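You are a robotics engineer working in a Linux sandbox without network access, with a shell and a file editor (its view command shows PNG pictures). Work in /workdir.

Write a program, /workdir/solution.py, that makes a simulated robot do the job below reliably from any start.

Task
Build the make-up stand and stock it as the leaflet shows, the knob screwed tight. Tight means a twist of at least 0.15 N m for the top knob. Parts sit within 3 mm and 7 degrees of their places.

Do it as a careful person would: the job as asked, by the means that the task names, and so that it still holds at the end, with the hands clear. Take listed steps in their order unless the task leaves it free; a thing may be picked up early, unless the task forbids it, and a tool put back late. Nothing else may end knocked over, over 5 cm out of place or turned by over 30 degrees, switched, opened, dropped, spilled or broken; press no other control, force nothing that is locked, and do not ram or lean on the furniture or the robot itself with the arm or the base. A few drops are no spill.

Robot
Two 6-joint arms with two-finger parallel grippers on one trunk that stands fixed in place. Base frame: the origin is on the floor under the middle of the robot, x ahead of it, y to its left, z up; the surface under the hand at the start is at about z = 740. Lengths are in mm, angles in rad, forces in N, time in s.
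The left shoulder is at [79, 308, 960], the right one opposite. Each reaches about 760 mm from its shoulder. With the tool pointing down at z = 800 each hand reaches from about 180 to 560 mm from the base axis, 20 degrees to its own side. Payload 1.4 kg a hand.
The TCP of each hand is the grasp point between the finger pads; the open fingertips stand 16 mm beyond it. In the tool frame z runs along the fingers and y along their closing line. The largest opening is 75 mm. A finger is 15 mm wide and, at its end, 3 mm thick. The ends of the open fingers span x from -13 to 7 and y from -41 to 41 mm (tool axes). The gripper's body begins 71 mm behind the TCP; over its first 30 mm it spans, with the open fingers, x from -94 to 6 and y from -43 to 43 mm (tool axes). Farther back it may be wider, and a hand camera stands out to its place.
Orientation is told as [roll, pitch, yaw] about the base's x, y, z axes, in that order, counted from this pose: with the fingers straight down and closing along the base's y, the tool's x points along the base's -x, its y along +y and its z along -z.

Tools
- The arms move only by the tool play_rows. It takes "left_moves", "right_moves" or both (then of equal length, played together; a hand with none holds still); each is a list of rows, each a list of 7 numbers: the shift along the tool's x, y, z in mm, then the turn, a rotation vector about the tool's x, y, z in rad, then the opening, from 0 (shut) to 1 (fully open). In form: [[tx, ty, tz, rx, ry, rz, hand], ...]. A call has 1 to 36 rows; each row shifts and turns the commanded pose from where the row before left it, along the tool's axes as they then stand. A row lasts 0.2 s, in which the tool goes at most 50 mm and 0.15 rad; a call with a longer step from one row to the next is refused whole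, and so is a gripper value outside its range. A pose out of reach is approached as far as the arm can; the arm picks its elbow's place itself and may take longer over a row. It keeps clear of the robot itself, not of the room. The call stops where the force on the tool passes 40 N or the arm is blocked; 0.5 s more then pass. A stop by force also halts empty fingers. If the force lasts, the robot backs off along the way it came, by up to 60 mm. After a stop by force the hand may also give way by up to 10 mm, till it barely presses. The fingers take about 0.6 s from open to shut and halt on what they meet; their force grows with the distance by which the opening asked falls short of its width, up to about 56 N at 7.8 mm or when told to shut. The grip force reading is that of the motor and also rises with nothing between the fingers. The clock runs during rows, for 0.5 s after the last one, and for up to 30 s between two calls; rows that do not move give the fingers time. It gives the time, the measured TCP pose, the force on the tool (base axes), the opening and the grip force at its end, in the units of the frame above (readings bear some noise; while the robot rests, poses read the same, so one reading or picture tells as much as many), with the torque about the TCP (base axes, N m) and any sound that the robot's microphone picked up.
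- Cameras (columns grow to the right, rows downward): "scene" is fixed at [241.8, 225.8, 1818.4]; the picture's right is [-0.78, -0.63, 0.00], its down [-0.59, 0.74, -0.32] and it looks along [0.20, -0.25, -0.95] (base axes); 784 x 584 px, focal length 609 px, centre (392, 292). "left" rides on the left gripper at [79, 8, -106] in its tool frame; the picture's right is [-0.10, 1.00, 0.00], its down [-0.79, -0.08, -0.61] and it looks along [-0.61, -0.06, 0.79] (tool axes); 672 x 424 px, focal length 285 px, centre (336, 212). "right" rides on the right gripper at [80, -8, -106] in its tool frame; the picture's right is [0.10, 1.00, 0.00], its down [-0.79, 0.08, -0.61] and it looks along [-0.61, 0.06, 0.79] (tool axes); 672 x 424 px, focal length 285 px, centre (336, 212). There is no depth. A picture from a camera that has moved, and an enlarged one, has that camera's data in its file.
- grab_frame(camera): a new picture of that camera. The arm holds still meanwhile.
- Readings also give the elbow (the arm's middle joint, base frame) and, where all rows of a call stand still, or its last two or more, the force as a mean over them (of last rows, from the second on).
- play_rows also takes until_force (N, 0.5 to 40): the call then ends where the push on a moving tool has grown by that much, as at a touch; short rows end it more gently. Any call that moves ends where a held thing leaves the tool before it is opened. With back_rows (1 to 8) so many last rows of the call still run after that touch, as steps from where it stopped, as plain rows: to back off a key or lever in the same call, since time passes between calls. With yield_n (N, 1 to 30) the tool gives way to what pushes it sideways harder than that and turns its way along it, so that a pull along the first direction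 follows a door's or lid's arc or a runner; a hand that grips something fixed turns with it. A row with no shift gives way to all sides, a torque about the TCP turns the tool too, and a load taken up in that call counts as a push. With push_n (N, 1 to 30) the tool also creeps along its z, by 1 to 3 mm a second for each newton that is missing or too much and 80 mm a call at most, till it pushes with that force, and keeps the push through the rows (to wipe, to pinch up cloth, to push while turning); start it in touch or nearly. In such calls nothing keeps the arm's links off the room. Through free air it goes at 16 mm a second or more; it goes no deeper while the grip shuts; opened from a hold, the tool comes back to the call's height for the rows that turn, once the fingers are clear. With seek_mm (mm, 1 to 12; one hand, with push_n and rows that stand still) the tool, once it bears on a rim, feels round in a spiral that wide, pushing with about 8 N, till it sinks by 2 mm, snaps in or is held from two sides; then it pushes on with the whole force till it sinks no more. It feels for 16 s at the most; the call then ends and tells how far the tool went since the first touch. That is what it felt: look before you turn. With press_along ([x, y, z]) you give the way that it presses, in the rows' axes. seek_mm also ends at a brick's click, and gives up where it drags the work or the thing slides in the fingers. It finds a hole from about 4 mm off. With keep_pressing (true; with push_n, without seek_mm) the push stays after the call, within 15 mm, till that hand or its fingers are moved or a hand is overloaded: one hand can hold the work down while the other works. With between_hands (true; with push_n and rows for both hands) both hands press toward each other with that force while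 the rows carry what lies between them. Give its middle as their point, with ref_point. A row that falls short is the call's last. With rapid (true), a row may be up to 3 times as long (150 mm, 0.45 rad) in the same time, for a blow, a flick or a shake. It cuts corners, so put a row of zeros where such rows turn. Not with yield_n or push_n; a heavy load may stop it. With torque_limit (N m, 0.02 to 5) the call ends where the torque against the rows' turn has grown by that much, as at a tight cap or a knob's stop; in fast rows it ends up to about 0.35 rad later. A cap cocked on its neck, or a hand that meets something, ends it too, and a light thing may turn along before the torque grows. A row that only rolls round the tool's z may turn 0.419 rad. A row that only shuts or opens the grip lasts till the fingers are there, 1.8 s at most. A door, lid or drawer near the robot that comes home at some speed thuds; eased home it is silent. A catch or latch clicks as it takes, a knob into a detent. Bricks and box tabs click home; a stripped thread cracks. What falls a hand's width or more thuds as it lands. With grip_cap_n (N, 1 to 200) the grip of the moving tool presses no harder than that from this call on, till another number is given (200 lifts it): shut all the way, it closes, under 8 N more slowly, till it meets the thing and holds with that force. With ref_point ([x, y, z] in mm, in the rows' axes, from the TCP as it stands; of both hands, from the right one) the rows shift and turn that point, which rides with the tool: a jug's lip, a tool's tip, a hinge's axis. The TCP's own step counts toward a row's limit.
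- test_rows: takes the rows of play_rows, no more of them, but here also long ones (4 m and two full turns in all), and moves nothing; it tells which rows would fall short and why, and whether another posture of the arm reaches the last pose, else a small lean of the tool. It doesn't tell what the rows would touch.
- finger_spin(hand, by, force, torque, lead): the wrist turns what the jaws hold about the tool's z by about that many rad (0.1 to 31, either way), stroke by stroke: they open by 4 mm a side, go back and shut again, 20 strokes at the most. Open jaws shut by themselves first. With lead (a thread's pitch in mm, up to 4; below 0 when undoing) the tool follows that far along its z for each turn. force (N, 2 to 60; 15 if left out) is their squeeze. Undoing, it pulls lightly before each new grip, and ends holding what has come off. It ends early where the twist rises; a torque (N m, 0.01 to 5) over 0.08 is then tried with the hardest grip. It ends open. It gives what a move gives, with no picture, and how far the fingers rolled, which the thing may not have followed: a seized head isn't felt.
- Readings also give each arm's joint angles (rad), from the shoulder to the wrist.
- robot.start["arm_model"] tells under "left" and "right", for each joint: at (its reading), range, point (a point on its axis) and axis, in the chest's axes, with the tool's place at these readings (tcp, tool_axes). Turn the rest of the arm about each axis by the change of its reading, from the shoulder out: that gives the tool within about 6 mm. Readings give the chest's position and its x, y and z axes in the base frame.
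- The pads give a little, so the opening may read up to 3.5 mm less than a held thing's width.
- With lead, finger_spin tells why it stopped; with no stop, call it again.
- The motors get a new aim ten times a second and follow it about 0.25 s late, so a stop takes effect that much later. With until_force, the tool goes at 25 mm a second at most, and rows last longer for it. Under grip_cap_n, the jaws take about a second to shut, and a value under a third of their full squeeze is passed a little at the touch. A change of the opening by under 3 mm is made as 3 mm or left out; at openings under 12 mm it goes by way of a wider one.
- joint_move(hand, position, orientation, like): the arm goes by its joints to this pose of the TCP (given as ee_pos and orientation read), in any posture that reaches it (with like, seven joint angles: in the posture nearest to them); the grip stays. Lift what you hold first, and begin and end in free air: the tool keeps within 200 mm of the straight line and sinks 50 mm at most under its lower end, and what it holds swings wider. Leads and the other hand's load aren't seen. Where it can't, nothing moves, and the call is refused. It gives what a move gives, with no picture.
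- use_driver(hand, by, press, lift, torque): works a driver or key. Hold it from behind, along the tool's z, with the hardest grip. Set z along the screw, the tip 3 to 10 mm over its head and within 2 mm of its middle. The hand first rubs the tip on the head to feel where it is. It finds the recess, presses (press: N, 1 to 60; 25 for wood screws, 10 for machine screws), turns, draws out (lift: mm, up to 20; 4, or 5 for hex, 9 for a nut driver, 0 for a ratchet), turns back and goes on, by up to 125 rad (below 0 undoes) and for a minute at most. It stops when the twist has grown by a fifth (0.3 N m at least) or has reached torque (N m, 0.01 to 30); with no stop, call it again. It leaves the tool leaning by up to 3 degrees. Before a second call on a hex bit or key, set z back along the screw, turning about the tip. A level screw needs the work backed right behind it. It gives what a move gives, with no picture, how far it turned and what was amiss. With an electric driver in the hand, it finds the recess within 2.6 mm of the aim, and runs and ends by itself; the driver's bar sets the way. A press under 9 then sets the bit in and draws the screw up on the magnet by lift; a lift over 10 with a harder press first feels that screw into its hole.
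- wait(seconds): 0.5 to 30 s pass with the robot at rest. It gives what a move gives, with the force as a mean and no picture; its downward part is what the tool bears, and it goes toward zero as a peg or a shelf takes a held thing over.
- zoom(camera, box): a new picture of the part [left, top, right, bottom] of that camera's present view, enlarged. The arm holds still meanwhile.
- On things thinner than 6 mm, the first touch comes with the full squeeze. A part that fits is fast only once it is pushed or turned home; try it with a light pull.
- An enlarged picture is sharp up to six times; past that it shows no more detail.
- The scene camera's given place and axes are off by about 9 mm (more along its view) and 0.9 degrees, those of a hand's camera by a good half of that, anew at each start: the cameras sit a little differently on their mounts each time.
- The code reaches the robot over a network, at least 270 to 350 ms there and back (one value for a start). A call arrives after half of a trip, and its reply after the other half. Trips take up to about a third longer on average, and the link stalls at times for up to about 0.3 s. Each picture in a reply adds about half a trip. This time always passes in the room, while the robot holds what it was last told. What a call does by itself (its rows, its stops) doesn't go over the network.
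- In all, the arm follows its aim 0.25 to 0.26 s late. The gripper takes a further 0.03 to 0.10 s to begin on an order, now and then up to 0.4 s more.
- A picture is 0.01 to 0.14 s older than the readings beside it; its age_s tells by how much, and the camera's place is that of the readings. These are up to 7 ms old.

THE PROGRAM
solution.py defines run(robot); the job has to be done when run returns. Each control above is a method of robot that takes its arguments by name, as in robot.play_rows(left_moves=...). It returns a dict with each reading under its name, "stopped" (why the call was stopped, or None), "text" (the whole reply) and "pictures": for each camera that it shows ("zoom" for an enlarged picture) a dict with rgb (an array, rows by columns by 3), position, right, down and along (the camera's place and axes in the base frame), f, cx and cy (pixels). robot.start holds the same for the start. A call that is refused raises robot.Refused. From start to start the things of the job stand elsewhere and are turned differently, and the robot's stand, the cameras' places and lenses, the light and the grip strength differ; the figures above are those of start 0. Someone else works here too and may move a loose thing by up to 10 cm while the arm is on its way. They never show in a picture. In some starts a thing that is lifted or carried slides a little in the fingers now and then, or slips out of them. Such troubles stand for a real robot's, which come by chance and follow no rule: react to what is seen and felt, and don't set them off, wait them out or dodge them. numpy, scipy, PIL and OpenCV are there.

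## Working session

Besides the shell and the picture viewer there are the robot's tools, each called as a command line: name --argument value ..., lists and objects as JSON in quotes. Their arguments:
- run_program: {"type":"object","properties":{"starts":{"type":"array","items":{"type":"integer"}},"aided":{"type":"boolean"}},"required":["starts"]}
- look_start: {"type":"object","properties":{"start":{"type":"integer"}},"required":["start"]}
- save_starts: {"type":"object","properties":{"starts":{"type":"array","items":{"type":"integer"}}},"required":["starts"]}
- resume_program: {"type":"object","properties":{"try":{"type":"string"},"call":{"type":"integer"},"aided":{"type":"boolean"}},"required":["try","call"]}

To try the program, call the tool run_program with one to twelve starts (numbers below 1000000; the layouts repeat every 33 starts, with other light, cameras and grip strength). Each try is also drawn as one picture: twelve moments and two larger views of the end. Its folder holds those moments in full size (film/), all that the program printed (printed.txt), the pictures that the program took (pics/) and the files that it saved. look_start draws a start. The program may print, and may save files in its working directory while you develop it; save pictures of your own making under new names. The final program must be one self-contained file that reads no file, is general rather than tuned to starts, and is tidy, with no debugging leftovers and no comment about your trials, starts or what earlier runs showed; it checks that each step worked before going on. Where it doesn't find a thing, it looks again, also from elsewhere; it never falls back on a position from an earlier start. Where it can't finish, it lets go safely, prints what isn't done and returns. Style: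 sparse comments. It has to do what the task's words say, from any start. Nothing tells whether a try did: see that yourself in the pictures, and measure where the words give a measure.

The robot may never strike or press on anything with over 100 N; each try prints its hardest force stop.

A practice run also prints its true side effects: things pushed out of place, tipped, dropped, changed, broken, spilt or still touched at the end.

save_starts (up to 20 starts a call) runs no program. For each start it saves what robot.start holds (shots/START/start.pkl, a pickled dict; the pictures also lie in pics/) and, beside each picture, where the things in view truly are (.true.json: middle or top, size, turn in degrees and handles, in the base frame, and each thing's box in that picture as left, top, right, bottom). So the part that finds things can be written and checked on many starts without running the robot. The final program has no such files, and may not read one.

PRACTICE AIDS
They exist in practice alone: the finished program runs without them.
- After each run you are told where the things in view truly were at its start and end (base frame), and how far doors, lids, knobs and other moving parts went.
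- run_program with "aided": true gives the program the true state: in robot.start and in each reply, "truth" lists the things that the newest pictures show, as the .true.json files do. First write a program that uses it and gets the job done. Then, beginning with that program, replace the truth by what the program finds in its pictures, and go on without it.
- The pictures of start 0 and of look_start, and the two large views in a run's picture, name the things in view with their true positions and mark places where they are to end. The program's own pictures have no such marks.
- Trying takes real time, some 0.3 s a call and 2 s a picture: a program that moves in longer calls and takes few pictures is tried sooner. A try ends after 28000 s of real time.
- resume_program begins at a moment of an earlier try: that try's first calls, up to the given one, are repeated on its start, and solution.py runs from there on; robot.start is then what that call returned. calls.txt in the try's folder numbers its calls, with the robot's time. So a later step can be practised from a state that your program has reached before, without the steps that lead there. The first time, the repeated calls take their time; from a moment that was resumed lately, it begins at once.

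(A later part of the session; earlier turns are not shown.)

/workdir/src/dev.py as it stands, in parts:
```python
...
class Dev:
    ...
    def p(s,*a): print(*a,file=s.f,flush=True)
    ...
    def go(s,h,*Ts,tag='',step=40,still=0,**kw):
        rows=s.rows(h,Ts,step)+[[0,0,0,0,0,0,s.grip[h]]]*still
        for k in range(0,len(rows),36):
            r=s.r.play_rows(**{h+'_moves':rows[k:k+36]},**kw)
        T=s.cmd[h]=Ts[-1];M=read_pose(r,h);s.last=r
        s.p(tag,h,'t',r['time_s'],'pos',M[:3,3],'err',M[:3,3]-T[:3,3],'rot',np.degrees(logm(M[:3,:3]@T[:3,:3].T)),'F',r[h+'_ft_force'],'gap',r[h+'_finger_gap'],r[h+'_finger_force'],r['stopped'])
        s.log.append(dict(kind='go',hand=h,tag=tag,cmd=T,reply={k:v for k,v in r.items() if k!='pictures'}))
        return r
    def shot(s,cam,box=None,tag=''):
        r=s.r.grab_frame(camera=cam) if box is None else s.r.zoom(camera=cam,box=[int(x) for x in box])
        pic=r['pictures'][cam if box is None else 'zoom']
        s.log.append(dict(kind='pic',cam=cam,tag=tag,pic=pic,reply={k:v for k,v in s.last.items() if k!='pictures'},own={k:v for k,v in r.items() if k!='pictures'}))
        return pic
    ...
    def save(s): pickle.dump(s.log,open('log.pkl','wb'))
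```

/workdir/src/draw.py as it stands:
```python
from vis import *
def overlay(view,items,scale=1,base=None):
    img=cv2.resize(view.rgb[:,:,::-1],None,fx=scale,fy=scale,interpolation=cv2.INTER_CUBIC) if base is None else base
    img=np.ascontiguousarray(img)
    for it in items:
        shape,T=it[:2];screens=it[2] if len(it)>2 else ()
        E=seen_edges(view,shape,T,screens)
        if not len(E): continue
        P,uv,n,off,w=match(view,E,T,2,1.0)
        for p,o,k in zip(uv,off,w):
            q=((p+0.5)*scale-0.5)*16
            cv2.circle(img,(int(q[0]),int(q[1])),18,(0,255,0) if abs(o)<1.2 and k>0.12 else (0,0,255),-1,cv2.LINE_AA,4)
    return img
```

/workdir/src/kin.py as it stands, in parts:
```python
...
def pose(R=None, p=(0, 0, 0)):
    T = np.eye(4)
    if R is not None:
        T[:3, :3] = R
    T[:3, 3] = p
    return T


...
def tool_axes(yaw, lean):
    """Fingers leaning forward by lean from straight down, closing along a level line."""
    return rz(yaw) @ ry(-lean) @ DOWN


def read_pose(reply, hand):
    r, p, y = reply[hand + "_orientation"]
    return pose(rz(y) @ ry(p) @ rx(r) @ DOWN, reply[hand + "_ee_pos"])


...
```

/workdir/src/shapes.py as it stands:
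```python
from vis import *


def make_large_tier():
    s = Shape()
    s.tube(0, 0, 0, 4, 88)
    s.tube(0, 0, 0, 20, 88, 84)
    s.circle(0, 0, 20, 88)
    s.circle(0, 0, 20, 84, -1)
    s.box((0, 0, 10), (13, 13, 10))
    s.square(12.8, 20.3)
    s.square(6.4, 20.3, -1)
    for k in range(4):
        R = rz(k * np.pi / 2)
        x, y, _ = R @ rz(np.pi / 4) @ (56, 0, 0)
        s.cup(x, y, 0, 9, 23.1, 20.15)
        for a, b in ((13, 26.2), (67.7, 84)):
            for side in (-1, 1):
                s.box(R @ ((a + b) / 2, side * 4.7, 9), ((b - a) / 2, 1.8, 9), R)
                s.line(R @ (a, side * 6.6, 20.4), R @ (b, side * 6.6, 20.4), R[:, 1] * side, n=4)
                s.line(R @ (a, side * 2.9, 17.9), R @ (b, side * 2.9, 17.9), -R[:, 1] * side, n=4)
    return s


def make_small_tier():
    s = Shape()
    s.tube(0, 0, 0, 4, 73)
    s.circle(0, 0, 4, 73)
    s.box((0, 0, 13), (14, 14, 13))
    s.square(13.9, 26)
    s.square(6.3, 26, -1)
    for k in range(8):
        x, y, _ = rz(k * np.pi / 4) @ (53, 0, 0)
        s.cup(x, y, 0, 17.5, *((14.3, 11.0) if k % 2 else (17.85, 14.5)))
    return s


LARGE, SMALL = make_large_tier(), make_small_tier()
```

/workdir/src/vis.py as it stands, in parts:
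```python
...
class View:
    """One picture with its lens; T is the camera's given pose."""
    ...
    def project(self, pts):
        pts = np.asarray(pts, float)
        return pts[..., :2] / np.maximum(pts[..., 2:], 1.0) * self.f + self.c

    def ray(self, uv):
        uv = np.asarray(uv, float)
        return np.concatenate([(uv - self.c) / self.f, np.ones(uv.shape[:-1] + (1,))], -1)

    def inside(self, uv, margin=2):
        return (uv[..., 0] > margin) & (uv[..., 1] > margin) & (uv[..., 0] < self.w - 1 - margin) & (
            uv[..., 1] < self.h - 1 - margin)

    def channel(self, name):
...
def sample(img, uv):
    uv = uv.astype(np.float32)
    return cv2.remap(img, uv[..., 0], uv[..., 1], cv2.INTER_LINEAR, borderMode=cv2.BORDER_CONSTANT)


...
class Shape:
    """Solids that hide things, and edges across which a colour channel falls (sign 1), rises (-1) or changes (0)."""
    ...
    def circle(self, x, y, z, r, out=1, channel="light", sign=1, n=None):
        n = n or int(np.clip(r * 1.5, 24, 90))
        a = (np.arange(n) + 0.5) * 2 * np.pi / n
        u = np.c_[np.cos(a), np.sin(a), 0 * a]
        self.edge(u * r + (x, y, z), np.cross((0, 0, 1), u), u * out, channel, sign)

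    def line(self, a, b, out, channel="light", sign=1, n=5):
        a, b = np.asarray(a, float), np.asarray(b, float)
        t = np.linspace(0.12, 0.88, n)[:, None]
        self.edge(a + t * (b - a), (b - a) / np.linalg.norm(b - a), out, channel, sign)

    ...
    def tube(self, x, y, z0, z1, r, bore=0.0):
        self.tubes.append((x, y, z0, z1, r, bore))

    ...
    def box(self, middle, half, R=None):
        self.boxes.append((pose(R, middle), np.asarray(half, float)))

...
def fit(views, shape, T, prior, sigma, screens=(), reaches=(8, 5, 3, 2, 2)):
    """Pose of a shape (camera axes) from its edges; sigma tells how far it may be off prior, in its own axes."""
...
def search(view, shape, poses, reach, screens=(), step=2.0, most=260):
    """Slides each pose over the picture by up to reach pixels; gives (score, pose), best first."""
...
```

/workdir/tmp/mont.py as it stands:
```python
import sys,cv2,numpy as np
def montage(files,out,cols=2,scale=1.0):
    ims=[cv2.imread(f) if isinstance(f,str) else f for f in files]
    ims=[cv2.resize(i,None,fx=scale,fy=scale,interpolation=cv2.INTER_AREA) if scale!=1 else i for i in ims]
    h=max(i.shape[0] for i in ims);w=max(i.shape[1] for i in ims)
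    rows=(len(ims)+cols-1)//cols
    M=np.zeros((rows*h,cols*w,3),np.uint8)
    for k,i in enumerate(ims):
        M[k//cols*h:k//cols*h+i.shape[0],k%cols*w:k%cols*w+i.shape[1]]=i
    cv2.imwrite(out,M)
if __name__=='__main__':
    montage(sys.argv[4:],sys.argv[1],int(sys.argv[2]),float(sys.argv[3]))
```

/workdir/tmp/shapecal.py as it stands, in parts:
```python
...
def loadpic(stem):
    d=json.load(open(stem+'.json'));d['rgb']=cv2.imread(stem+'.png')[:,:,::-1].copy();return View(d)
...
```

View /workdir/tmp/a.png

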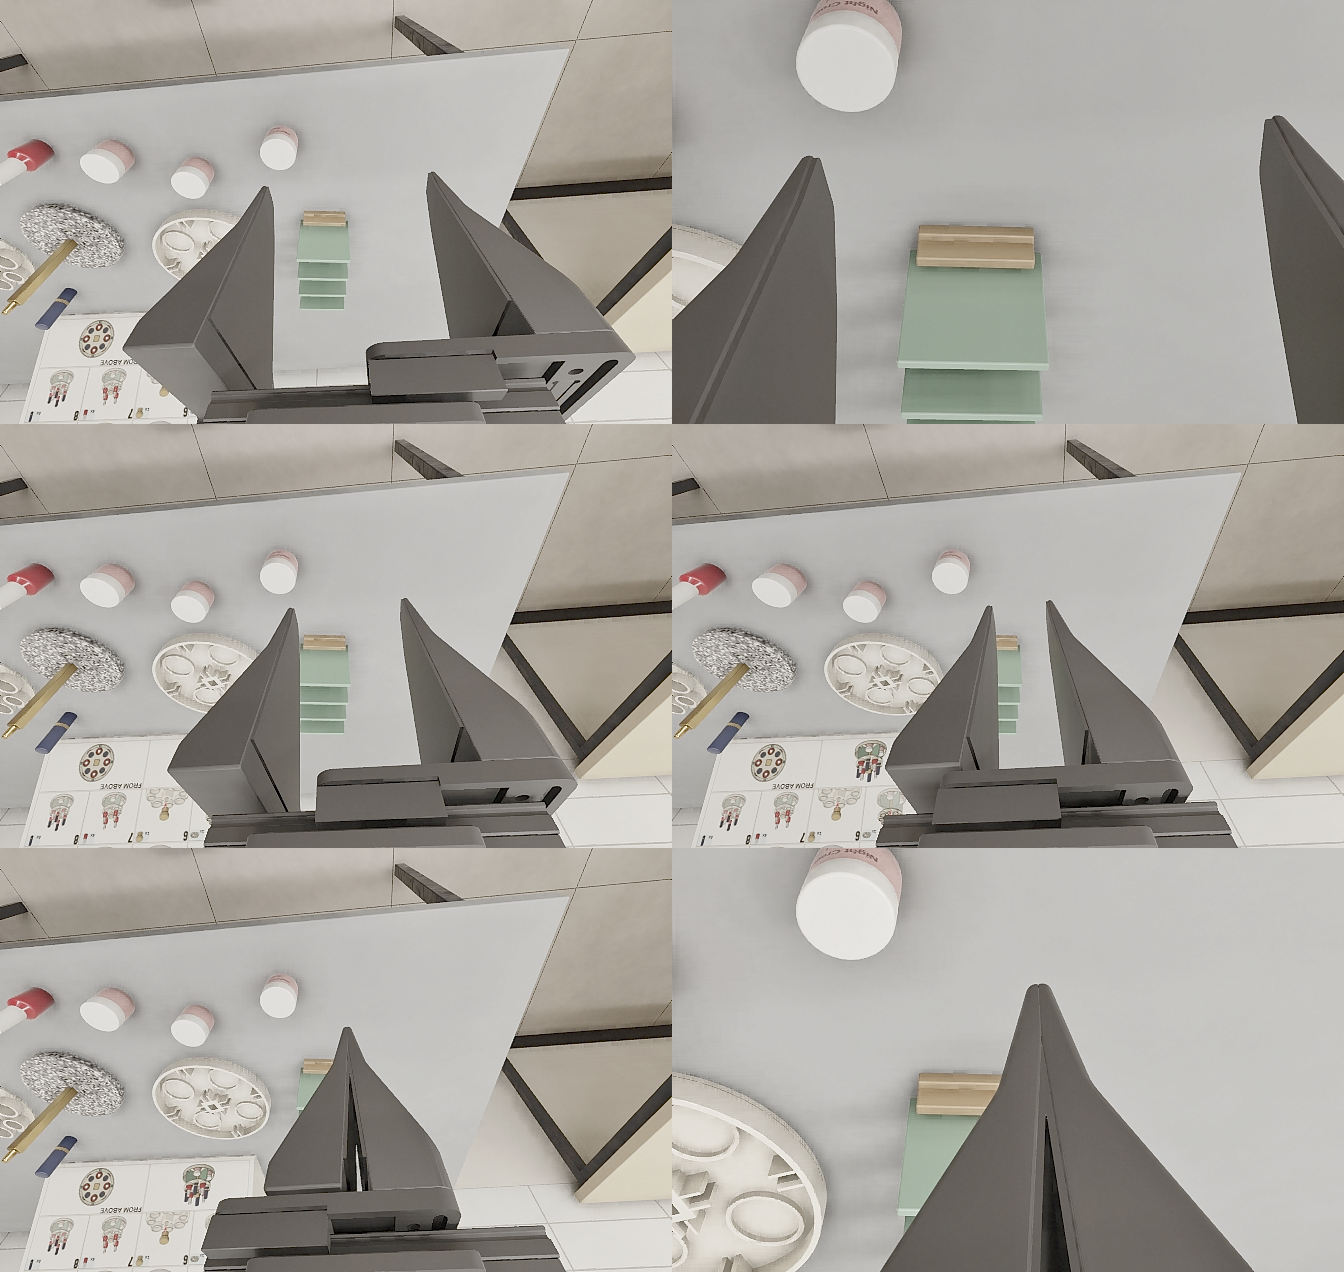

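```bash
cd /workdir/tmp; cat > c5.py <<'EOF'
from shapecal import *
log=pickle.load(open('/workdir/runs/006_start0/log.pkl','rb'))
out={}
for h in SIDE:
    V=[]
    for e in log:
        if e['kind']=='go': tag=e['tag'];continue
        if tag=='fing' and e['cam']==h and e['pic']['f']<300:
            v=View(e['pic']);M=inv(read_pose(e['reply'],h))@v.T;V.append((v,M,e['reply'][h+'_finger_gap']))
    print(h,V[0][1])
    rows=[]
    for al in np.arange(30,66,1.5):
        a=np.radians(al);d=np.array([-np.sin(a),0,np.cos(a)]);ts=np.arange(-1.3,1.3,.001);rec=[]
        for v,M,g in V:
            uv=v.project((d+ts[:,None]*[0,1,0])@M[:3,:3])
            L=sample(v.channel('light'),uv[None])[0];ok=v.inside(uv)
            dark=(L<np.log(85))&ok
            ch=np.flatnonzero(np.diff(dark.astype(int)));runs=[(ch[i],ch[i+1]) for i in range(len(ch)-1) if dark[ch[i]+1]]
            t0=-M[1,3]/110;pick=[]
            for sd in(-1,1):
                c=t0+sd*(g/2+4)/110
                r=[x for x in runs if ts[x[0]]-.08<c<ts[x[1]]+.08]
                r=sorted(r,key=lambda x:x[0]-x[1])
                if not r: pick+=[np.nan]*2;continue
                gr=np.abs(np.gradient(cv2.GaussianBlur(L[None],(0,0),3)[0]))
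                pick+=[ts[max(k-6,0)+gr[max(k-6,0):k+7].argmax()] for k in r[0]]
            rec.append(pick)
        rec=np.array(rec);g=np.array([x[2] for x in V]);line=[]
        for k,sd in enumerate((-1,-1,1,1)):
            m=[0,1,2,3] if k in(0,3) else [0,1,2]
            if np.isnan(rec[m,k]).any(): line+=[np.nan]*4;continue
            s,b=np.polyfit(g[m]/2*sd,rec[m,k],1);rho=1/s;p=M[:3,3]+rho*d
            line+=[p[0],M[1,3]+b*rho,p[2],np.abs(np.polyval([s,b],g[m]/2*sd)-rec[m,k]).max()*285]
        print(al,' | '.join(' '.join(f'{x:6.1f}' for x in line[4*k:4*k+4]) for k in range(4)))
EOF
python3 c5.py
python3 - <<'EOF'
import cv2,sys,numpy as np
from mont import montage
import pickle
ims=[]
for s,box in((3,(400,0,600,140)),(5,(440,0,640,140)),(11,(470,0,670,140)),(8,(480,10,680,150)),(10,(320,70,600,290)),(9,(180,110,420,290))):
    im=pickle.load(open(f'../shots/{s}/start.pkl','rb'))['pictures']['scene']['rgb'][box[1]:box[3],box[0]:box[2],::-1]
    ims.append(cv2.resize((255*(im/255.)**.6).astype(np.uint8),(600,420),interpolation=cv2.INTER_CUBIC))
montage(ims,'a.png',3)
EOF
```

```text
left [[  -0.1    -0.79   -0.61   79.89]
 [   1.     -0.08   -0.06    7.57]
 [  -0.     -0.61    0.79 -105.41]
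 [   0.      0.      0.      1.  ]]
30.0    nan    nan    nan    nan |    nan    nan    nan    nan |    nan    nan    nan    nan |    nan    nan    nan    nan
31.5    nan    nan    nan    nan |    nan    nan    nan    nan |   11.5    6.1    6.4    0.0 |   14.8    8.1    1.0    0.9
33.0    nan    nan    nan    nan |    nan    nan    nan    nan |    6.6    6.2    7.5    0.1 |   14.7    9.2   -4.9    1.1
34.5    nan    nan    nan    nan |    nan    nan    nan    nan |    3.7    5.7    5.6    0.3 |   14.3   10.2   -9.9    0.8
36.0   12.2    0.8  -12.1    1.3 |   -2.3    6.0    7.8    0.0 |   -0.9    6.3    5.9    0.1 |   14.4   11.2  -15.1    1.2
37.5   12.1   -0.2  -16.9    1.2 |   -5.2    5.7    5.6    0.2 |   -2.4    6.0    2.0    0.2 |   14.2   12.1  -19.7    1.1
39.0   12.2   -1.4  -21.7    1.3 |   -7.1    5.9    2.1    0.0 |   -4.8    5.9   -0.7    0.3 |   14.5   13.2  -24.6    1.0
40.5   12.3   -3.2  -26.2    1.4 |   -9.4    6.0   -0.7    0.3 |   -7.5    6.0   -3.0    0.3 |   14.7   14.9  -29.0    1.0
42.0   12.5   -4.8  -30.4    1.6 |  -12.1    5.9   -3.1    0.3 |   -9.2    5.9   -6.4    0.1 |   14.8   16.6  -33.0    1.4
43.5   12.6   -6.4  -34.4    1.4 |  -14.2    5.9   -6.1    0.2 |  -11.2    6.0   -9.3    0.2 |   15.0   18.2  -36.9    1.2
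45.0   12.5   -8.0  -37.9    1.5 |  -17.3    5.5   -8.1    0.1 |  -13.7    6.3  -11.7    0.2 |   16.2   19.3  -41.6    1.0
46.5   12.5   -9.4  -41.4    1.6 |  -18.8    5.7  -11.7    0.1 |  -16.7    6.7  -13.7    0.3 |   21.1   19.1  -49.5    4.9
48.0   12.2  -11.0  -44.3    1.4 |  -21.7    5.2  -13.8    0.2 |  -17.5    6.6  -17.6    0.4 |   19.4   21.0  -50.9    3.4
49.5   12.5  -12.1  -47.7    1.8 |  -23.5    5.2  -17.0    0.1 |  -19.2    6.8  -20.7    0.5 |   17.8   22.8  -52.3    1.5
51.0   12.4  -13.4  -50.7    2.1 |  -25.8    5.0  -19.7    0.1 |  -21.4    7.2  -23.3    0.1 |   16.4   24.6  -53.9    1.6
52.5   12.5  -14.6  -53.6    1.8 |  -28.0    4.7  -22.5    0.1 |  -23.5    7.4  -26.0    0.1 |   16.9   25.6  -57.0    1.4
54.0   12.6  -15.7  -56.5    2.2 |  -29.0    4.9  -26.3    0.1 |  -25.0    7.6  -29.1    0.0 |   16.9   26.8  -59.6    1.3
55.5   12.9  -16.7  -59.3    2.1 |  -29.8    4.9  -29.9    0.1 |  -25.9    7.7  -32.6    0.2 |   37.5   11.7  -76.2   31.9
57.0   12.7  -17.9  -61.7    2.2 |  -31.8    4.8  -32.8    0.1 |  -27.7    8.0  -35.4    0.2 |   38.5   11.4  -78.4   34.0
58.5   12.8  -18.3  -64.2    2.0 |  -33.0    4.6  -36.2    0.2 |  -27.9    7.8  -39.3    0.1 |   38.7   11.4  -80.1   35.6
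60.0   12.9  -18.4  -66.7    2.3 |  -34.2    4.7  -39.5    0.1 |  -30.1    8.2  -41.8    0.2 |   17.4   28.9  -69.3    1.9
61.5   13.6  -18.2  -69.4    2.2 |  -35.3    4.6  -42.8    0.0 |  -30.1    8.3  -45.6    0.3 |   18.0   28.9  -71.7    1.5
63.0  -96.6  -66.5  -15.4   24.5 |  -36.9    4.5  -45.9    0.0 |  -31.6    8.5  -48.5    0.3 |   39.4   11.5  -84.7   38.1
64.5  -71.7  -56.0  -33.0   16.3 |  -38.4    4.4  -48.9    0.0 |  -32.5    8.7  -51.8    0.4 |   39.5   11.5  -86.1   39.7
right [[   0.1    -0.79   -0.61   79.53]
 [   1.      0.08    0.06   -7.5 ]
 [  -0.     -0.61    0.79 -106.15]
 [   0.      0.      0.      1.  ]]
30.0    nan    nan    nan    nan |    nan    nan    nan    nan |    9.7    9.6   14.8   16.9 |   14.0   14.7    7.4   20.2
31.5    nan    nan    nan    nan |    nan    nan    nan    nan |    nan    nan    nan    nan |    nan    nan    nan    nan
33.0    nan    nan    nan    nan |    nan    nan    nan    nan |    nan    nan    nan    nan |    nan    nan    nan    nan
34.5   -7.3   -5.7   20.2   13.9 |   23.5    7.0  -24.6    6.8 |   26.3   -2.5  -28.7   25.1 |   33.9   -2.3  -39.8   29.5
36.0   -5.1   -6.0   10.3   14.9 |   20.2    7.2  -24.5    6.7 |   -6.6    0.2   12.4    0.4 |    3.0    2.9   -0.8    1.1
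37.5   -3.1   -6.2    1.5   16.0 |   17.1    7.2  -24.8    6.7 |  -10.7    0.2   11.4    0.2 |    3.1    4.0   -6.5    0.9
39.0   -2.1   -8.2   -5.3    2.3 |  -11.6   -0.5    6.4    0.4 |  -13.2    0.2    8.4    0.1 |    2.9    5.0  -11.5    0.9
40.5    4.6   -6.6  -18.4    1.1 |  -20.9   -2.4   11.4    1.4 |  -16.2    0.3    5.9    0.1 |    3.0    6.0  -16.6    1.2
42.0    4.5   -8.1  -22.9    0.9 |  -25.3   -3.1   10.2    1.8 |  -17.9   -0.0    2.1    0.3 |    3.5    7.3  -21.7    1.0
43.5    4.2  -10.3  -26.8    3.3 |  -30.4   -2.9    9.7    5.3 |  -20.1    0.0   -1.1    0.2 |    3.7    9.1  -26.2    1.1
45.0    5.2  -11.5  -31.8    1.4 |  -35.6   -3.7    9.0    5.4 |  -23.5   -0.9   -3.1    4.8 |    3.8   10.9  -30.4    1.1
46.5    5.4  -13.1  -35.8    1.1 |  -25.5   -0.9   -6.4    3.2 |  -26.7    0.7   -5.3    0.2 |    3.4   12.6  -33.9    1.5
48.0    5.8  -14.5  -39.7    1.2 |  -24.5   -0.4  -12.5    2.3 |  -28.7    0.8   -8.7    0.1 |    3.4   14.2  -37.6    1.3
49.5    6.2  -15.9  -43.5    1.2 |  -26.3   -0.6  -15.8    1.8 |  -31.9    1.2  -11.0    0.0 |    3.5   15.7  -41.2    1.7
51.0    7.3  -17.3  -47.6    2.8 |  -28.6   -1.1  -18.6    1.2 |  -33.0    1.1  -15.0    0.0 |    3.4   17.3  -44.5    1.6
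52.5    6.8  -18.5  -50.3    1.3 |  -11.2    3.3  -36.5    3.6 |  -36.7    1.7  -17.0    0.2 |    3.6   18.5  -47.9    1.6
54.0    7.2  -19.7  -53.6    1.5 |  -29.4   -1.1  -27.0    0.3 |  -37.6    1.6  -21.0    0.2 |    3.5   20.0  -50.9    1.8
55.5    7.9  -20.6  -56.9    1.5 |  -33.3   -1.9  -28.6    0.2 |  -39.1    1.7  -24.6    0.1 |    3.8   21.2  -54.1    1.6
57.0    8.2  -21.6  -59.8    1.4 |  -34.7   -2.1  -32.0    0.3 |  -39.8    1.5  -28.6    0.1 |    4.2   22.2  -57.3    1.9
58.5    8.3  -22.4  -62.5    1.3 |  -36.6   -2.4  -35.0    0.3 |  -41.1    1.7  -32.2    0.2 |    1.3   25.9  -58.2    0.2
60.0    8.3  -23.1  -65.0    1.4 |  -77.8  -12.3  -15.3    4.8 |  -43.0    1.9  -35.4    0.0 |    3.6   24.4  -62.3    1.7
61.5    8.5  -23.4  -67.6    1.5 |  -76.7  -11.8  -21.3    4.5 |  -44.1    1.9  -39.0    0.1 |    4.0   25.3  -65.1    5.7
63.0    9.2  -23.3  -70.3    1.5 |  -45.2   -4.2  -42.6    1.1 |  -45.9    2.1  -42.3    0.1 |    4.5   24.4  -67.9    1.6
64.5    9.3  -23.6  -72.6    1.5 |  -44.7   -4.0  -46.9    0.9 |  -46.8    2.1  -45.9    0.0 |  -36.6   27.7  -50.7   18.8
```

View /workdir/tmp/a.png

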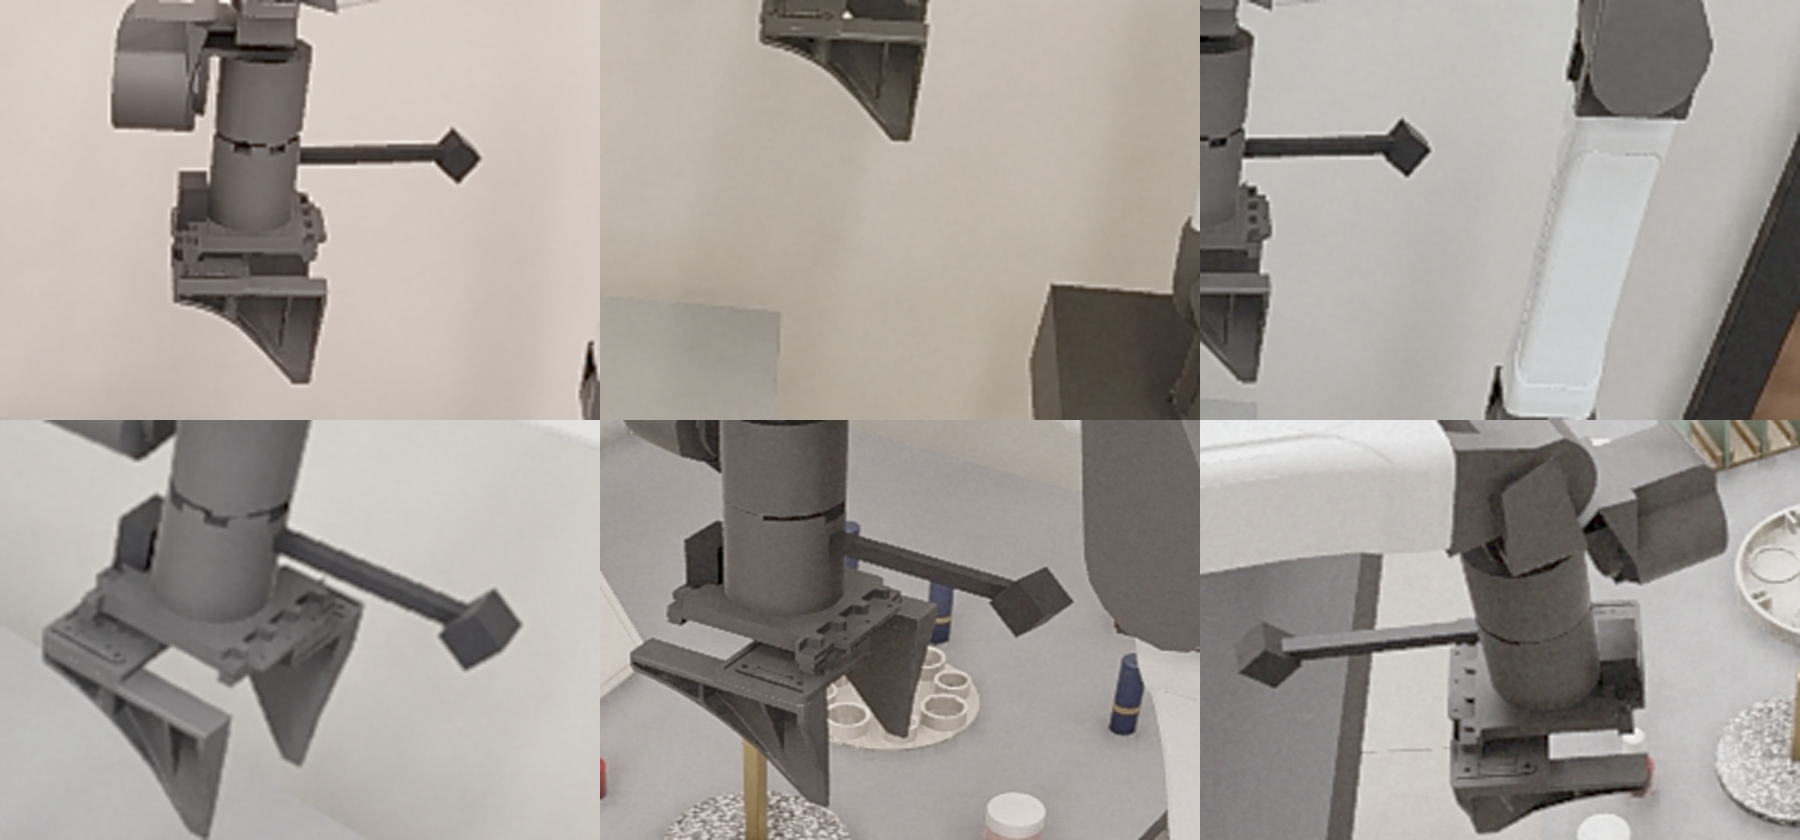

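```bash
cd /workdir
cd tmp; cat > c6.py <<'EOF'
from shapecal import *
from shapes import *
log=pickle.load(open('/workdir/runs/005_start0/log.pkl','rb'))
def base(p):
    s=Shape();s.tube(0,0,0,p['t'],p['R']);s.circle(0,0,p['t'],p['R'],sign=0,n=90)
    s.box((0,0,p['h']/2),(p['a'],p['a'],p['h']/2))
    return s
WL=pose(rz(np.radians(12)),(543,198,740));WS=pose(rz(np.radians(-90)),(520,-185,740))
v=loadpic('/workdir/runs/002_start0/pics/007_zoom');T=inv(v.T)@WL;sc,T=search(v,LARGE,[T],60,step=3)[0];T=fit([v],LARGE,T,T,[20,20,20,.03,.03,.1],reaches=(8,6,5,4,3,2,2))[0];Tc=WL@inv(T)
v=loadpic('/workdir/runs/002_start0/pics/009_zoom')
def hit(v,Tc,uv,z):
    d=Tc[:3,:3]@v.ray(np.array(uv,float));return Tc[:3,3]+d*(z-Tc[2,3])/d[2]
print(hit(v,Tc,(384,282),752),hit(v,Tc,(144,285),752),hit(v,Tc,(625,280),752),[hit(v,Tc,(366,134),z) for z in(860,870,880)],[hit(v,Tc,u,858) for u in((336,157),(372,183),(401,153))])
EOF
python3 c6.py
```

```text
[490.18  -0.39 752.  ] [539.37  41.41 752.  ] [440.54 -42.2  752.  ] [array([493.3 ,  -3.47, 860.  ]), array([490.7 ,  -1.07, 870.  ]), array([488.11,   1.33, 880.  ])] [array([495.6 ,   5.28, 858.  ]), array([484.44,   4.78, 858.  ]), array([484.  ,  -5.67, 858.  ])]
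```

```bash
cd /workdir; cat > solution.py <<'EOF'
import sys;sys.path.insert(0,'/workdir/src')
from dev import *
def run(robot):
    d=Dev(robot);D=np.radians;sc=robot.start['pictures']['scene']
    def P(yaw,lean,p): return pose(tool_axes(D(yaw),D(lean)),p)
    def zs(p,r,tag=''):
        d.shot('scene',d.box(sc,p,r),tag);d.p(tag,[(t['name'],t['centre'],t['size'],t['yaw']) for t in d.log[-1]['own'].get('truth',[])][:5])
    zs((492,-5,790),90,'base')
    h='right'
    d.go(h,P(0,25,(470,-390,800)));pic=d.shot(h);d.shot(h,d.box(pic,(472,-378,752),35));d.p([(t['name'],t['centre'],t['size']) for t in d.log[-1]['own'].get('truth',[])][:5])
    d.go(h,P(0,25,(470,-390,860)),P(70,20,(475,-370,860)),P(70,20,(475,-370,800)));pic=d.shot(h);d.shot(h,d.box(pic,(472,-378,752),35))
    d.go(h,P(70,20,(475,-370,860)),P(0,20,(500,-185,860)),P(0,20,(510,-185,810)));pic=d.shot(h);d.shot(h,d.box(pic,(475,-185,755),28))
    d.go(h,P(0,20,(500,-185,920)),P(0,30,(490,0,920)));pic=d.shot(h);d.shot(h,d.box(pic,(492,0,850),35))
    d.grip[h]=.6
    d.go(h,P(2,30,(494,1,848)),step=15,still=2);d.shot(h)
    d.grip[h]=0;T=d.cmd[h];d.go(h,T,still=5,grip_cap_n=25,tag='shut');d.shot(h);zs((492,-5,790),90,'gripped')
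    for x in(2,2,2,4,-10):
        T=T.copy();T[0,3]+=x;d.go(h,T,still=2,tag=f'x{x}')
        if x==4: zs((492,-5,790),90,'pushed')
    for x in(2,2,2,4):
        T=T.copy();T[2,3]+=x;d.go(h,T,still=2,tag=f'z{x}')
    d.shot(h)
    T=T.copy();T[2,3]-=10;d.go(h,T,still=2,step=3,tag='down')
    d.grip[h]=.6;d.go(h,T,still=3);d.go(h,P(0,30,(480,0,920)),P(0,0,(300,-300,960)));zs((492,-5,790),90,'end')
    h='left'
    d.go(h,P(0,20,(400,230,860)),P(0,20,(400,230,820)));pic=d.shot(h);d.shot(h,d.box(pic,(392,230,760),40))
    d.go(h,P(0,20,(400,230,880)),P(-97,15,(500,380,880)));pic=d.shot(h);d.shot(h,d.box(pic,(530,377,780),80))
    d.grip[h]=0;d.go(h,P(0,0,(420,470,880)),P(0,0,(420,470,780)),still=2)
    r=d.go(h,P(0,0,(420,470,745)),step=3,until_force=4,tag='touch');d.p(r['text'][:600])
    d.cmd[h]=T=read_pose(r,h);d.go(h,T,still=2)
    for x in(-1,-1,-1,-1,-2,-2,3,3,3,3):
        T=T.copy();T[2,3]+=x;d.go(h,T,still=2,tag=f'z{x}')
    d.go(h,P(0,0,(420,470,900)))
    d.save()
EOF
```

```text
(no output)
```

run_program --starts '[0]' --aided true

```text
start 0: the program ran to its end; ended at 80 s after 53 calls; force stops 0; side effects: none; picture: runs/007_start0/film.png
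truly, at the start (base frame, mm): large tier middle [543.0, 198.0, 750.0], turned 12.0 degrees; small tier middle [520.0, -185.0, 753.0], turned -90.0 degrees; divider panel middle [490.0, 382.0, 786.0], turned -97.0 degrees; night cream jar middle [361.0, 344.0, 759.0], turned -86.0 degrees; nail varnish bottle middle [347.0, 53.0, 774.0], turned 119.0 degrees; navy lipstick middle [416.0, -269.0, 776.0], turned -115.0 degrees; divider panel middle [528.0, 377.0, 786.0], turned -97.0 degrees; night cream jar middle [360.0, -74.0, 759.0], turned 33.0 degrees; nail varnish bottle middle [385.0, -196.0, 774.0], turned 22.0 degrees; navy lipstick middle [524.0, -332.0, 776.0], turned -1.0 degrees; divider panel middle [565.0, 372.0, 786.0], turned -97.0 degrees; night cream jar middle [361.0, 141.0, 759.0], turned -1.0 degrees; nail varnish bottle middle [624.0, -293.0, 774.0], turned 109.0 degrees; navy lipstick middle [396.0, -133.0, 776.0], turned -31.0 degrees; divider panel middle [603.0, 367.0, 786.0], turned -97.0 degrees; night cream jar middle [392.0, 230.0, 759.0], turned 29.0 degrees
truly, at the end (base frame, mm): large tier middle [543.0, 198.0, 750.0], turned 12.0 degrees; small tier middle [520.0, -185.0, 753.0], turned -90.0 degrees; divider panel middle [490.0, 382.0, 786.0], turned -97.0 degrees; night cream jar middle [361.0, 344.0, 759.0], turned -86.0 degrees; nail varnish bottle middle [347.0, 53.0, 774.0], turned 119.0 degrees; navy lipstick middle [416.0, -269.0, 776.0], turned -115.0 degrees; divider panel middle [528.0, 377.0, 786.0], turned -97.0 degrees; night cream jar middle [360.0, -74.0, 759.0], turned 33.0 degrees; nail varnish bottle middle [385.0, -196.0, 774.0], turned 22.0 degrees; navy lipstick middle [524.0, -332.0, 776.0], turned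 -1.0 degrees; divider panel middle [565.0, 372.0, 786.0], turned -97.0 degrees; night cream jar middle [361.0, 141.0, 759.0], turned -1.0 degrees; nail varnish bottle middle [624.0, -293.0, 774.0], turned 109.0 degrees; navy lipstick middle [396.0, -133.0, 776.0], turned -31.0 degrees; divider panel middle [603.0, 367.0, 786.0], turned -97.0 degrees; night cream jar middle [392.0, 230.0, 759.0], turned 29.0 degrees
```

```bash
cd /workdir; cat runs/007_start0/log.txt | cut -c1-260; python3 tmp/mont.py tmp/a.png 4 .75 $(ls runs/007_start0/pics/*.png | tail -n +4 | head -20)
```

```text
base [('large tier', [543.0, 198.0, 750.0], [176.0, 176.0, 20.0], 12.0), ('small tier', [520.0, -185.0, 753.0], [146.0, 146.0, 26.0], -90.0), ('divider panel', [490.0, 382.0, 786.0], [69.0, 5.0, 76.0], -97.0), ('night cream jar', [361.0, 344.0, 759.0], [39.0, 
 right t 2.6 pos [ 460.6 -389.6  798.5] err [-9.4  0.4 -1.5] rot [ 0.02  1.91 -0.92] F [-4.3, 0.8, 1.1] gap 74.9 0.1 None
[('large tier', [543.0, 198.0, 750.0], [176.0, 176.0, 20.0]), ('small tier', [520.0, -185.0, 753.0], [146.0, 146.0, 26.0]), ('divider panel', [490.0, 382.0, 786.0], [69.0, 5.0, 76.0]), ('night cream jar', [361.0, 344.0, 759.0], [39.0, 39.0, 38.0]), ('nail varn
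 right t 7.2 pos [ 469.  -370.8  804. ] err [-6.  -0.8  4. ] rot [-0.16  1.38 -0.57] F [-1.1, -0.4, 2.6] gap 74.9 0.1 None
 right t 11.8 pos [ 505.5 -185.5  813.6] err [-4.5 -0.5  3.6] rot [0.05 0.98 0.65] F [-0.4, 0.3, 2.1] gap 74.9 0.1 None
 right t 15.4 pos [489.3   4.5 921.5] err [-0.7  4.5  1.5] rot [ 1.14 -0.07  1.35] F [-5.9, -5.6, -1.4] gap 74.9 0.1 None
 right t 18.7 pos [492.2  -0.3 850.7] err [-1.8 -1.3  2.7] rot [-0.35  0.19 -0.31] F [1.1, 0.8, 0.9] gap 45.0 0.0 None
shut right t 23.0 pos [493.3   1.7 850.1] err [-0.7  0.7  2.1] rot [ 0.1  -0.02 -0.17] F [-3.6, -2.1, 1.0] gap 12.2 22.0 None
gripped [('large tier', [543.0, 198.0, 750.0], [176.0, 176.0, 20.0], 12.0), ('small tier', [520.0, -185.0, 753.0], [146.0, 146.0, 26.0], -90.0), ('divider panel', [490.0, 382.0, 786.0], [69.0, 5.0, 76.0], -97.0), ('night cream jar', [361.0, 344.0, 759.0], [39.
x2 right t 25.8 pos [493.6   1.9 850.2] err [-2.4  0.9  2.2] rot [ 0.29  0.22 -0.11] F [-7.0, -4.9, 1.0] gap 11.9 22.2 None
x2 right t 27.2 pos [494.2   2.  850. ] err [-3.8  1.   2. ] rot [ 0.33  0.62 -0.08] F [-10.8, -6.6, 0.1] gap 11.9 21.6 None
x2 right t 28.8 pos [494.7   2.  850.1] err [-5.3  1.   2.1] rot [ 0.32  0.9  -0.08] F [-10.1, -6.1, 2.7] gap 11.9 21.7 None
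x4 right t 30.2 pos [496.3   1.2 850.1] err [-7.7  0.2  2.1] rot [0.4  1.42 0.14] F [-10.9, -6.0, 3.1] gap 11.9 21.8 None
pushed [('large tier', [543.0, 198.0, 750.0], [176.0, 176.0, 20.0], 12.0), ('small tier', [520.0, -185.0, 753.0], [146.0, 146.0, 26.0], -90.0), ('divider panel', [490.0, 382.0, 786.0], [69.0, 5.0, 76.0], -97.0), ('night cream jar', [361.0, 344.0, 759.0], [39.0
x-10 right t 32.1 pos [492.6   2.8 849.3] err [-1.4  1.8  1.3] rot [0.77 0.64 0.57] F [4.1, 2.8, 5.3] gap 11.9 22.2 None
z2 right t 33.6 pos [492.7   2.8 849.7] err [-1.3  1.8 -0.3] rot [0.77 0.64 0.57] F [-0.8, -1.1, 1.1] gap 11.9 21.9 None
z2 right t 35.0 pos [492.3   2.8 850.5] err [-1.7  1.8 -1.5] rot [0.73 0.52 0.55] F [5.3, 2.9, 0.2] gap 11.9 22.6 None
z2 right t 36.4 pos [492.5   3.1 851.3] err [-1.5  2.1 -2.7] rot [0.83 0.52 0.6 ] F [-0.9, -1.2, -4.1] gap 11.9 21.8 None
z4 right t 37.9 pos [490.5   2.1 852.1] err [-3.5  1.1 -5.9] rot [0.56 1.03 0.46] F [-2.9, -3.7, -7.7] gap 11.9 21.7 None
down right t 40.6 pos [489.6   0.7 849.2] err [-4.4 -0.3  1.2] rot [0.06 1.07 0.29] F [3.4, 3.2, 6.3] gap 11.9 22.3 None
 right t 42.4 pos [492.6   1.7 848.8] err [-1.4  0.7  0.8] rot [0.43 0.51 0.15] F [-7.2, -5.5, -0.3] gap 45.0 0.0 None
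 right t 45.4 pos [ 304.6 -299.   959.9] err [ 4.6  1.  -0.1] rot [-0.64 -0.91 -1.38] F [3.5, 0.7, 1.5] gap 45.0 0.0 None
end [('large tier', [543.0, 198.0, 750.0], [176.0, 176.0, 20.0], 12.0), ('small tier', [520.0, -185.0, 753.0], [146.0, 146.0, 26.0], -90.0), ('divider panel', [490.0, 382.0, 786.0], [69.0, 5.0, 76.0], -97.0), ('night cream jar', [361.0, 344.0, 759.0], [39.0, 3
 left t 48.2 pos [390.5 231.3 820.5] err [-9.5  1.3  0.5] rot [ 0.23  2.18 -0.84] F [0.4, -0.8, 2.3] gap 74.9 0.0 None
 left t 53.3 pos [502.5 379.  880.9] err [ 2.5 -1.   0.9] rot [-0.27 -0.75  1.12] F [-8.0, -2.9, -0.2] gap 74.9 0.1 None
 left t 59.1 pos [420.2 469.3 782.7] err [ 0.2 -0.7  2.7] rot [-0.46 -0.28 -0.69] F [-0.2, -0.4, 2.3] gap 0.0 39.5 None
touch left t 62.3 pos [420.2 469.1 756.2] err [ 0.2 -0.9 11.2] rot [-0.57 -0.28 -0.57] F [-5.3, -2.4, 1.3] gap 0.0 39.3 stopped in row 12 (left hand): the force on the tool changed by as much as was asked; the commanded pose now lies on the row's line, as far 
time_s: 62.3
left_ee_pos: [420.2, 469.1, 756.2]
left_orientation: [-0.01, -0.005, -0.01]
left_ft_force: [-5.3, -2.4, 1.3]
left_ft_torque: [-0.05, 0.0, -0.02]
left_finger_gap: 0.0
left_finger_force: 39.3
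left_joint angles: [-0.4, 0.878, 0.0, 1.485, 0.78, 1.56, -0.41]
left_elbow: [265.1, 386.8, 1129.1]
right_ee_pos: [301.4, -300.0, 960.2]
right_orientation: [-0.007, -0.005, -0.009]
right_ft_force: [-0.1, 0.5, -0.4]
right_ft_torque: [-0.03, 0.01, 0.02]
right_finger_gap: 45.0
right_finger_force: 0.0
right_joint angles: [0.005, 0.051, 0.0, 1.852, 1.236, 1.578, 0.014]
right_elbow: [93.0, -300.0, 122
 left t 63.7 pos [421.7 469.3 756.4] err [1.5 0.2 0.2] rot [ 0.17 -0.12  0.  ] F [-2.8, -1.5, 1.5] gap 0.0 39.1 None
z-1 left t 65.1 pos [420.5 469.6 755.8] err [0.3 0.5 0.6] rot [ 0.06 -0.    0.06] F [1.2, 0.6, 1.7] gap 0.0 39.6 None
z-1 left t 66.6 pos [420.6 469.5 755.6] err [0.4 0.4 1.4] rot [ 0.06 -0.   -0.06] F [-3.2, -1.1, 4.1] gap 0.0 38.9 None
z-1 left t 68.0 pos [420.6 469.2 755.4] err [0.4 0.1 2.2] rot [ 0.06  0.11 -0.06] F [-3.0, -2.5, 5.4] gap 0.0 39.4 None
z-1 left t 69.5 pos [421.  468.9 755.3] err [ 0.8 -0.2  3.1] rot [ 0.06  0.11 -0.06] F [-3.8, -1.0, 6.5] gap 0.0 39.1 None
z-2 left t 70.9 pos [420.5 469.2 754.9] err [0.3 0.1 4.7] rot [0.17 0.11 0.06] F [4.6, 2.3, 11.1] gap 0.0 39.1 None
z-2 left t 72.3 pos [420.6 469.3 754.7] err [0.4 0.2 6.5] rot [0.17 0.11 0.06] F [-3.5, -2.1, 12.6] gap 0.0 39.3 None
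z3 left t 73.7 pos [420.8 469.3 755.2] err [0.6 0.2 4. ] rot [0.17 0.11 0.06] F [-2.3, -1.6, 9.6] gap 0.0 39.4 None
z3 left t 75.2 pos [420.4 469.8 755.5] err [0.2 0.7 1.3] rot [ 0.17 -0.    0.17] F [0.1, -2.2, 4.4] gap 0.0 39.2 None
z3 left t 76.6 pos [421.  469.6 756.4] err [ 0.8  0.5 -0.8] rot [ 0.17 -0.    0.17] F [-1.9, -1.4, -1.1] gap 0.0 39.0 None
z3 left t 78.0 pos [420.9 469.9 757.3] err [ 0.7  0.8 -2.9] rot [0.17 0.11 0.17] F [-0.9, -0.1, -2.3] gap 0.0 39.2 None
 left t 79.6 pos [427.6 471.2 895.5] err [ 7.6  1.2 -4.5] rot [ 0.69 -1.09 -0.11] F [0.4, 0.9, -0.8] gap 0.0 39.5 None
```

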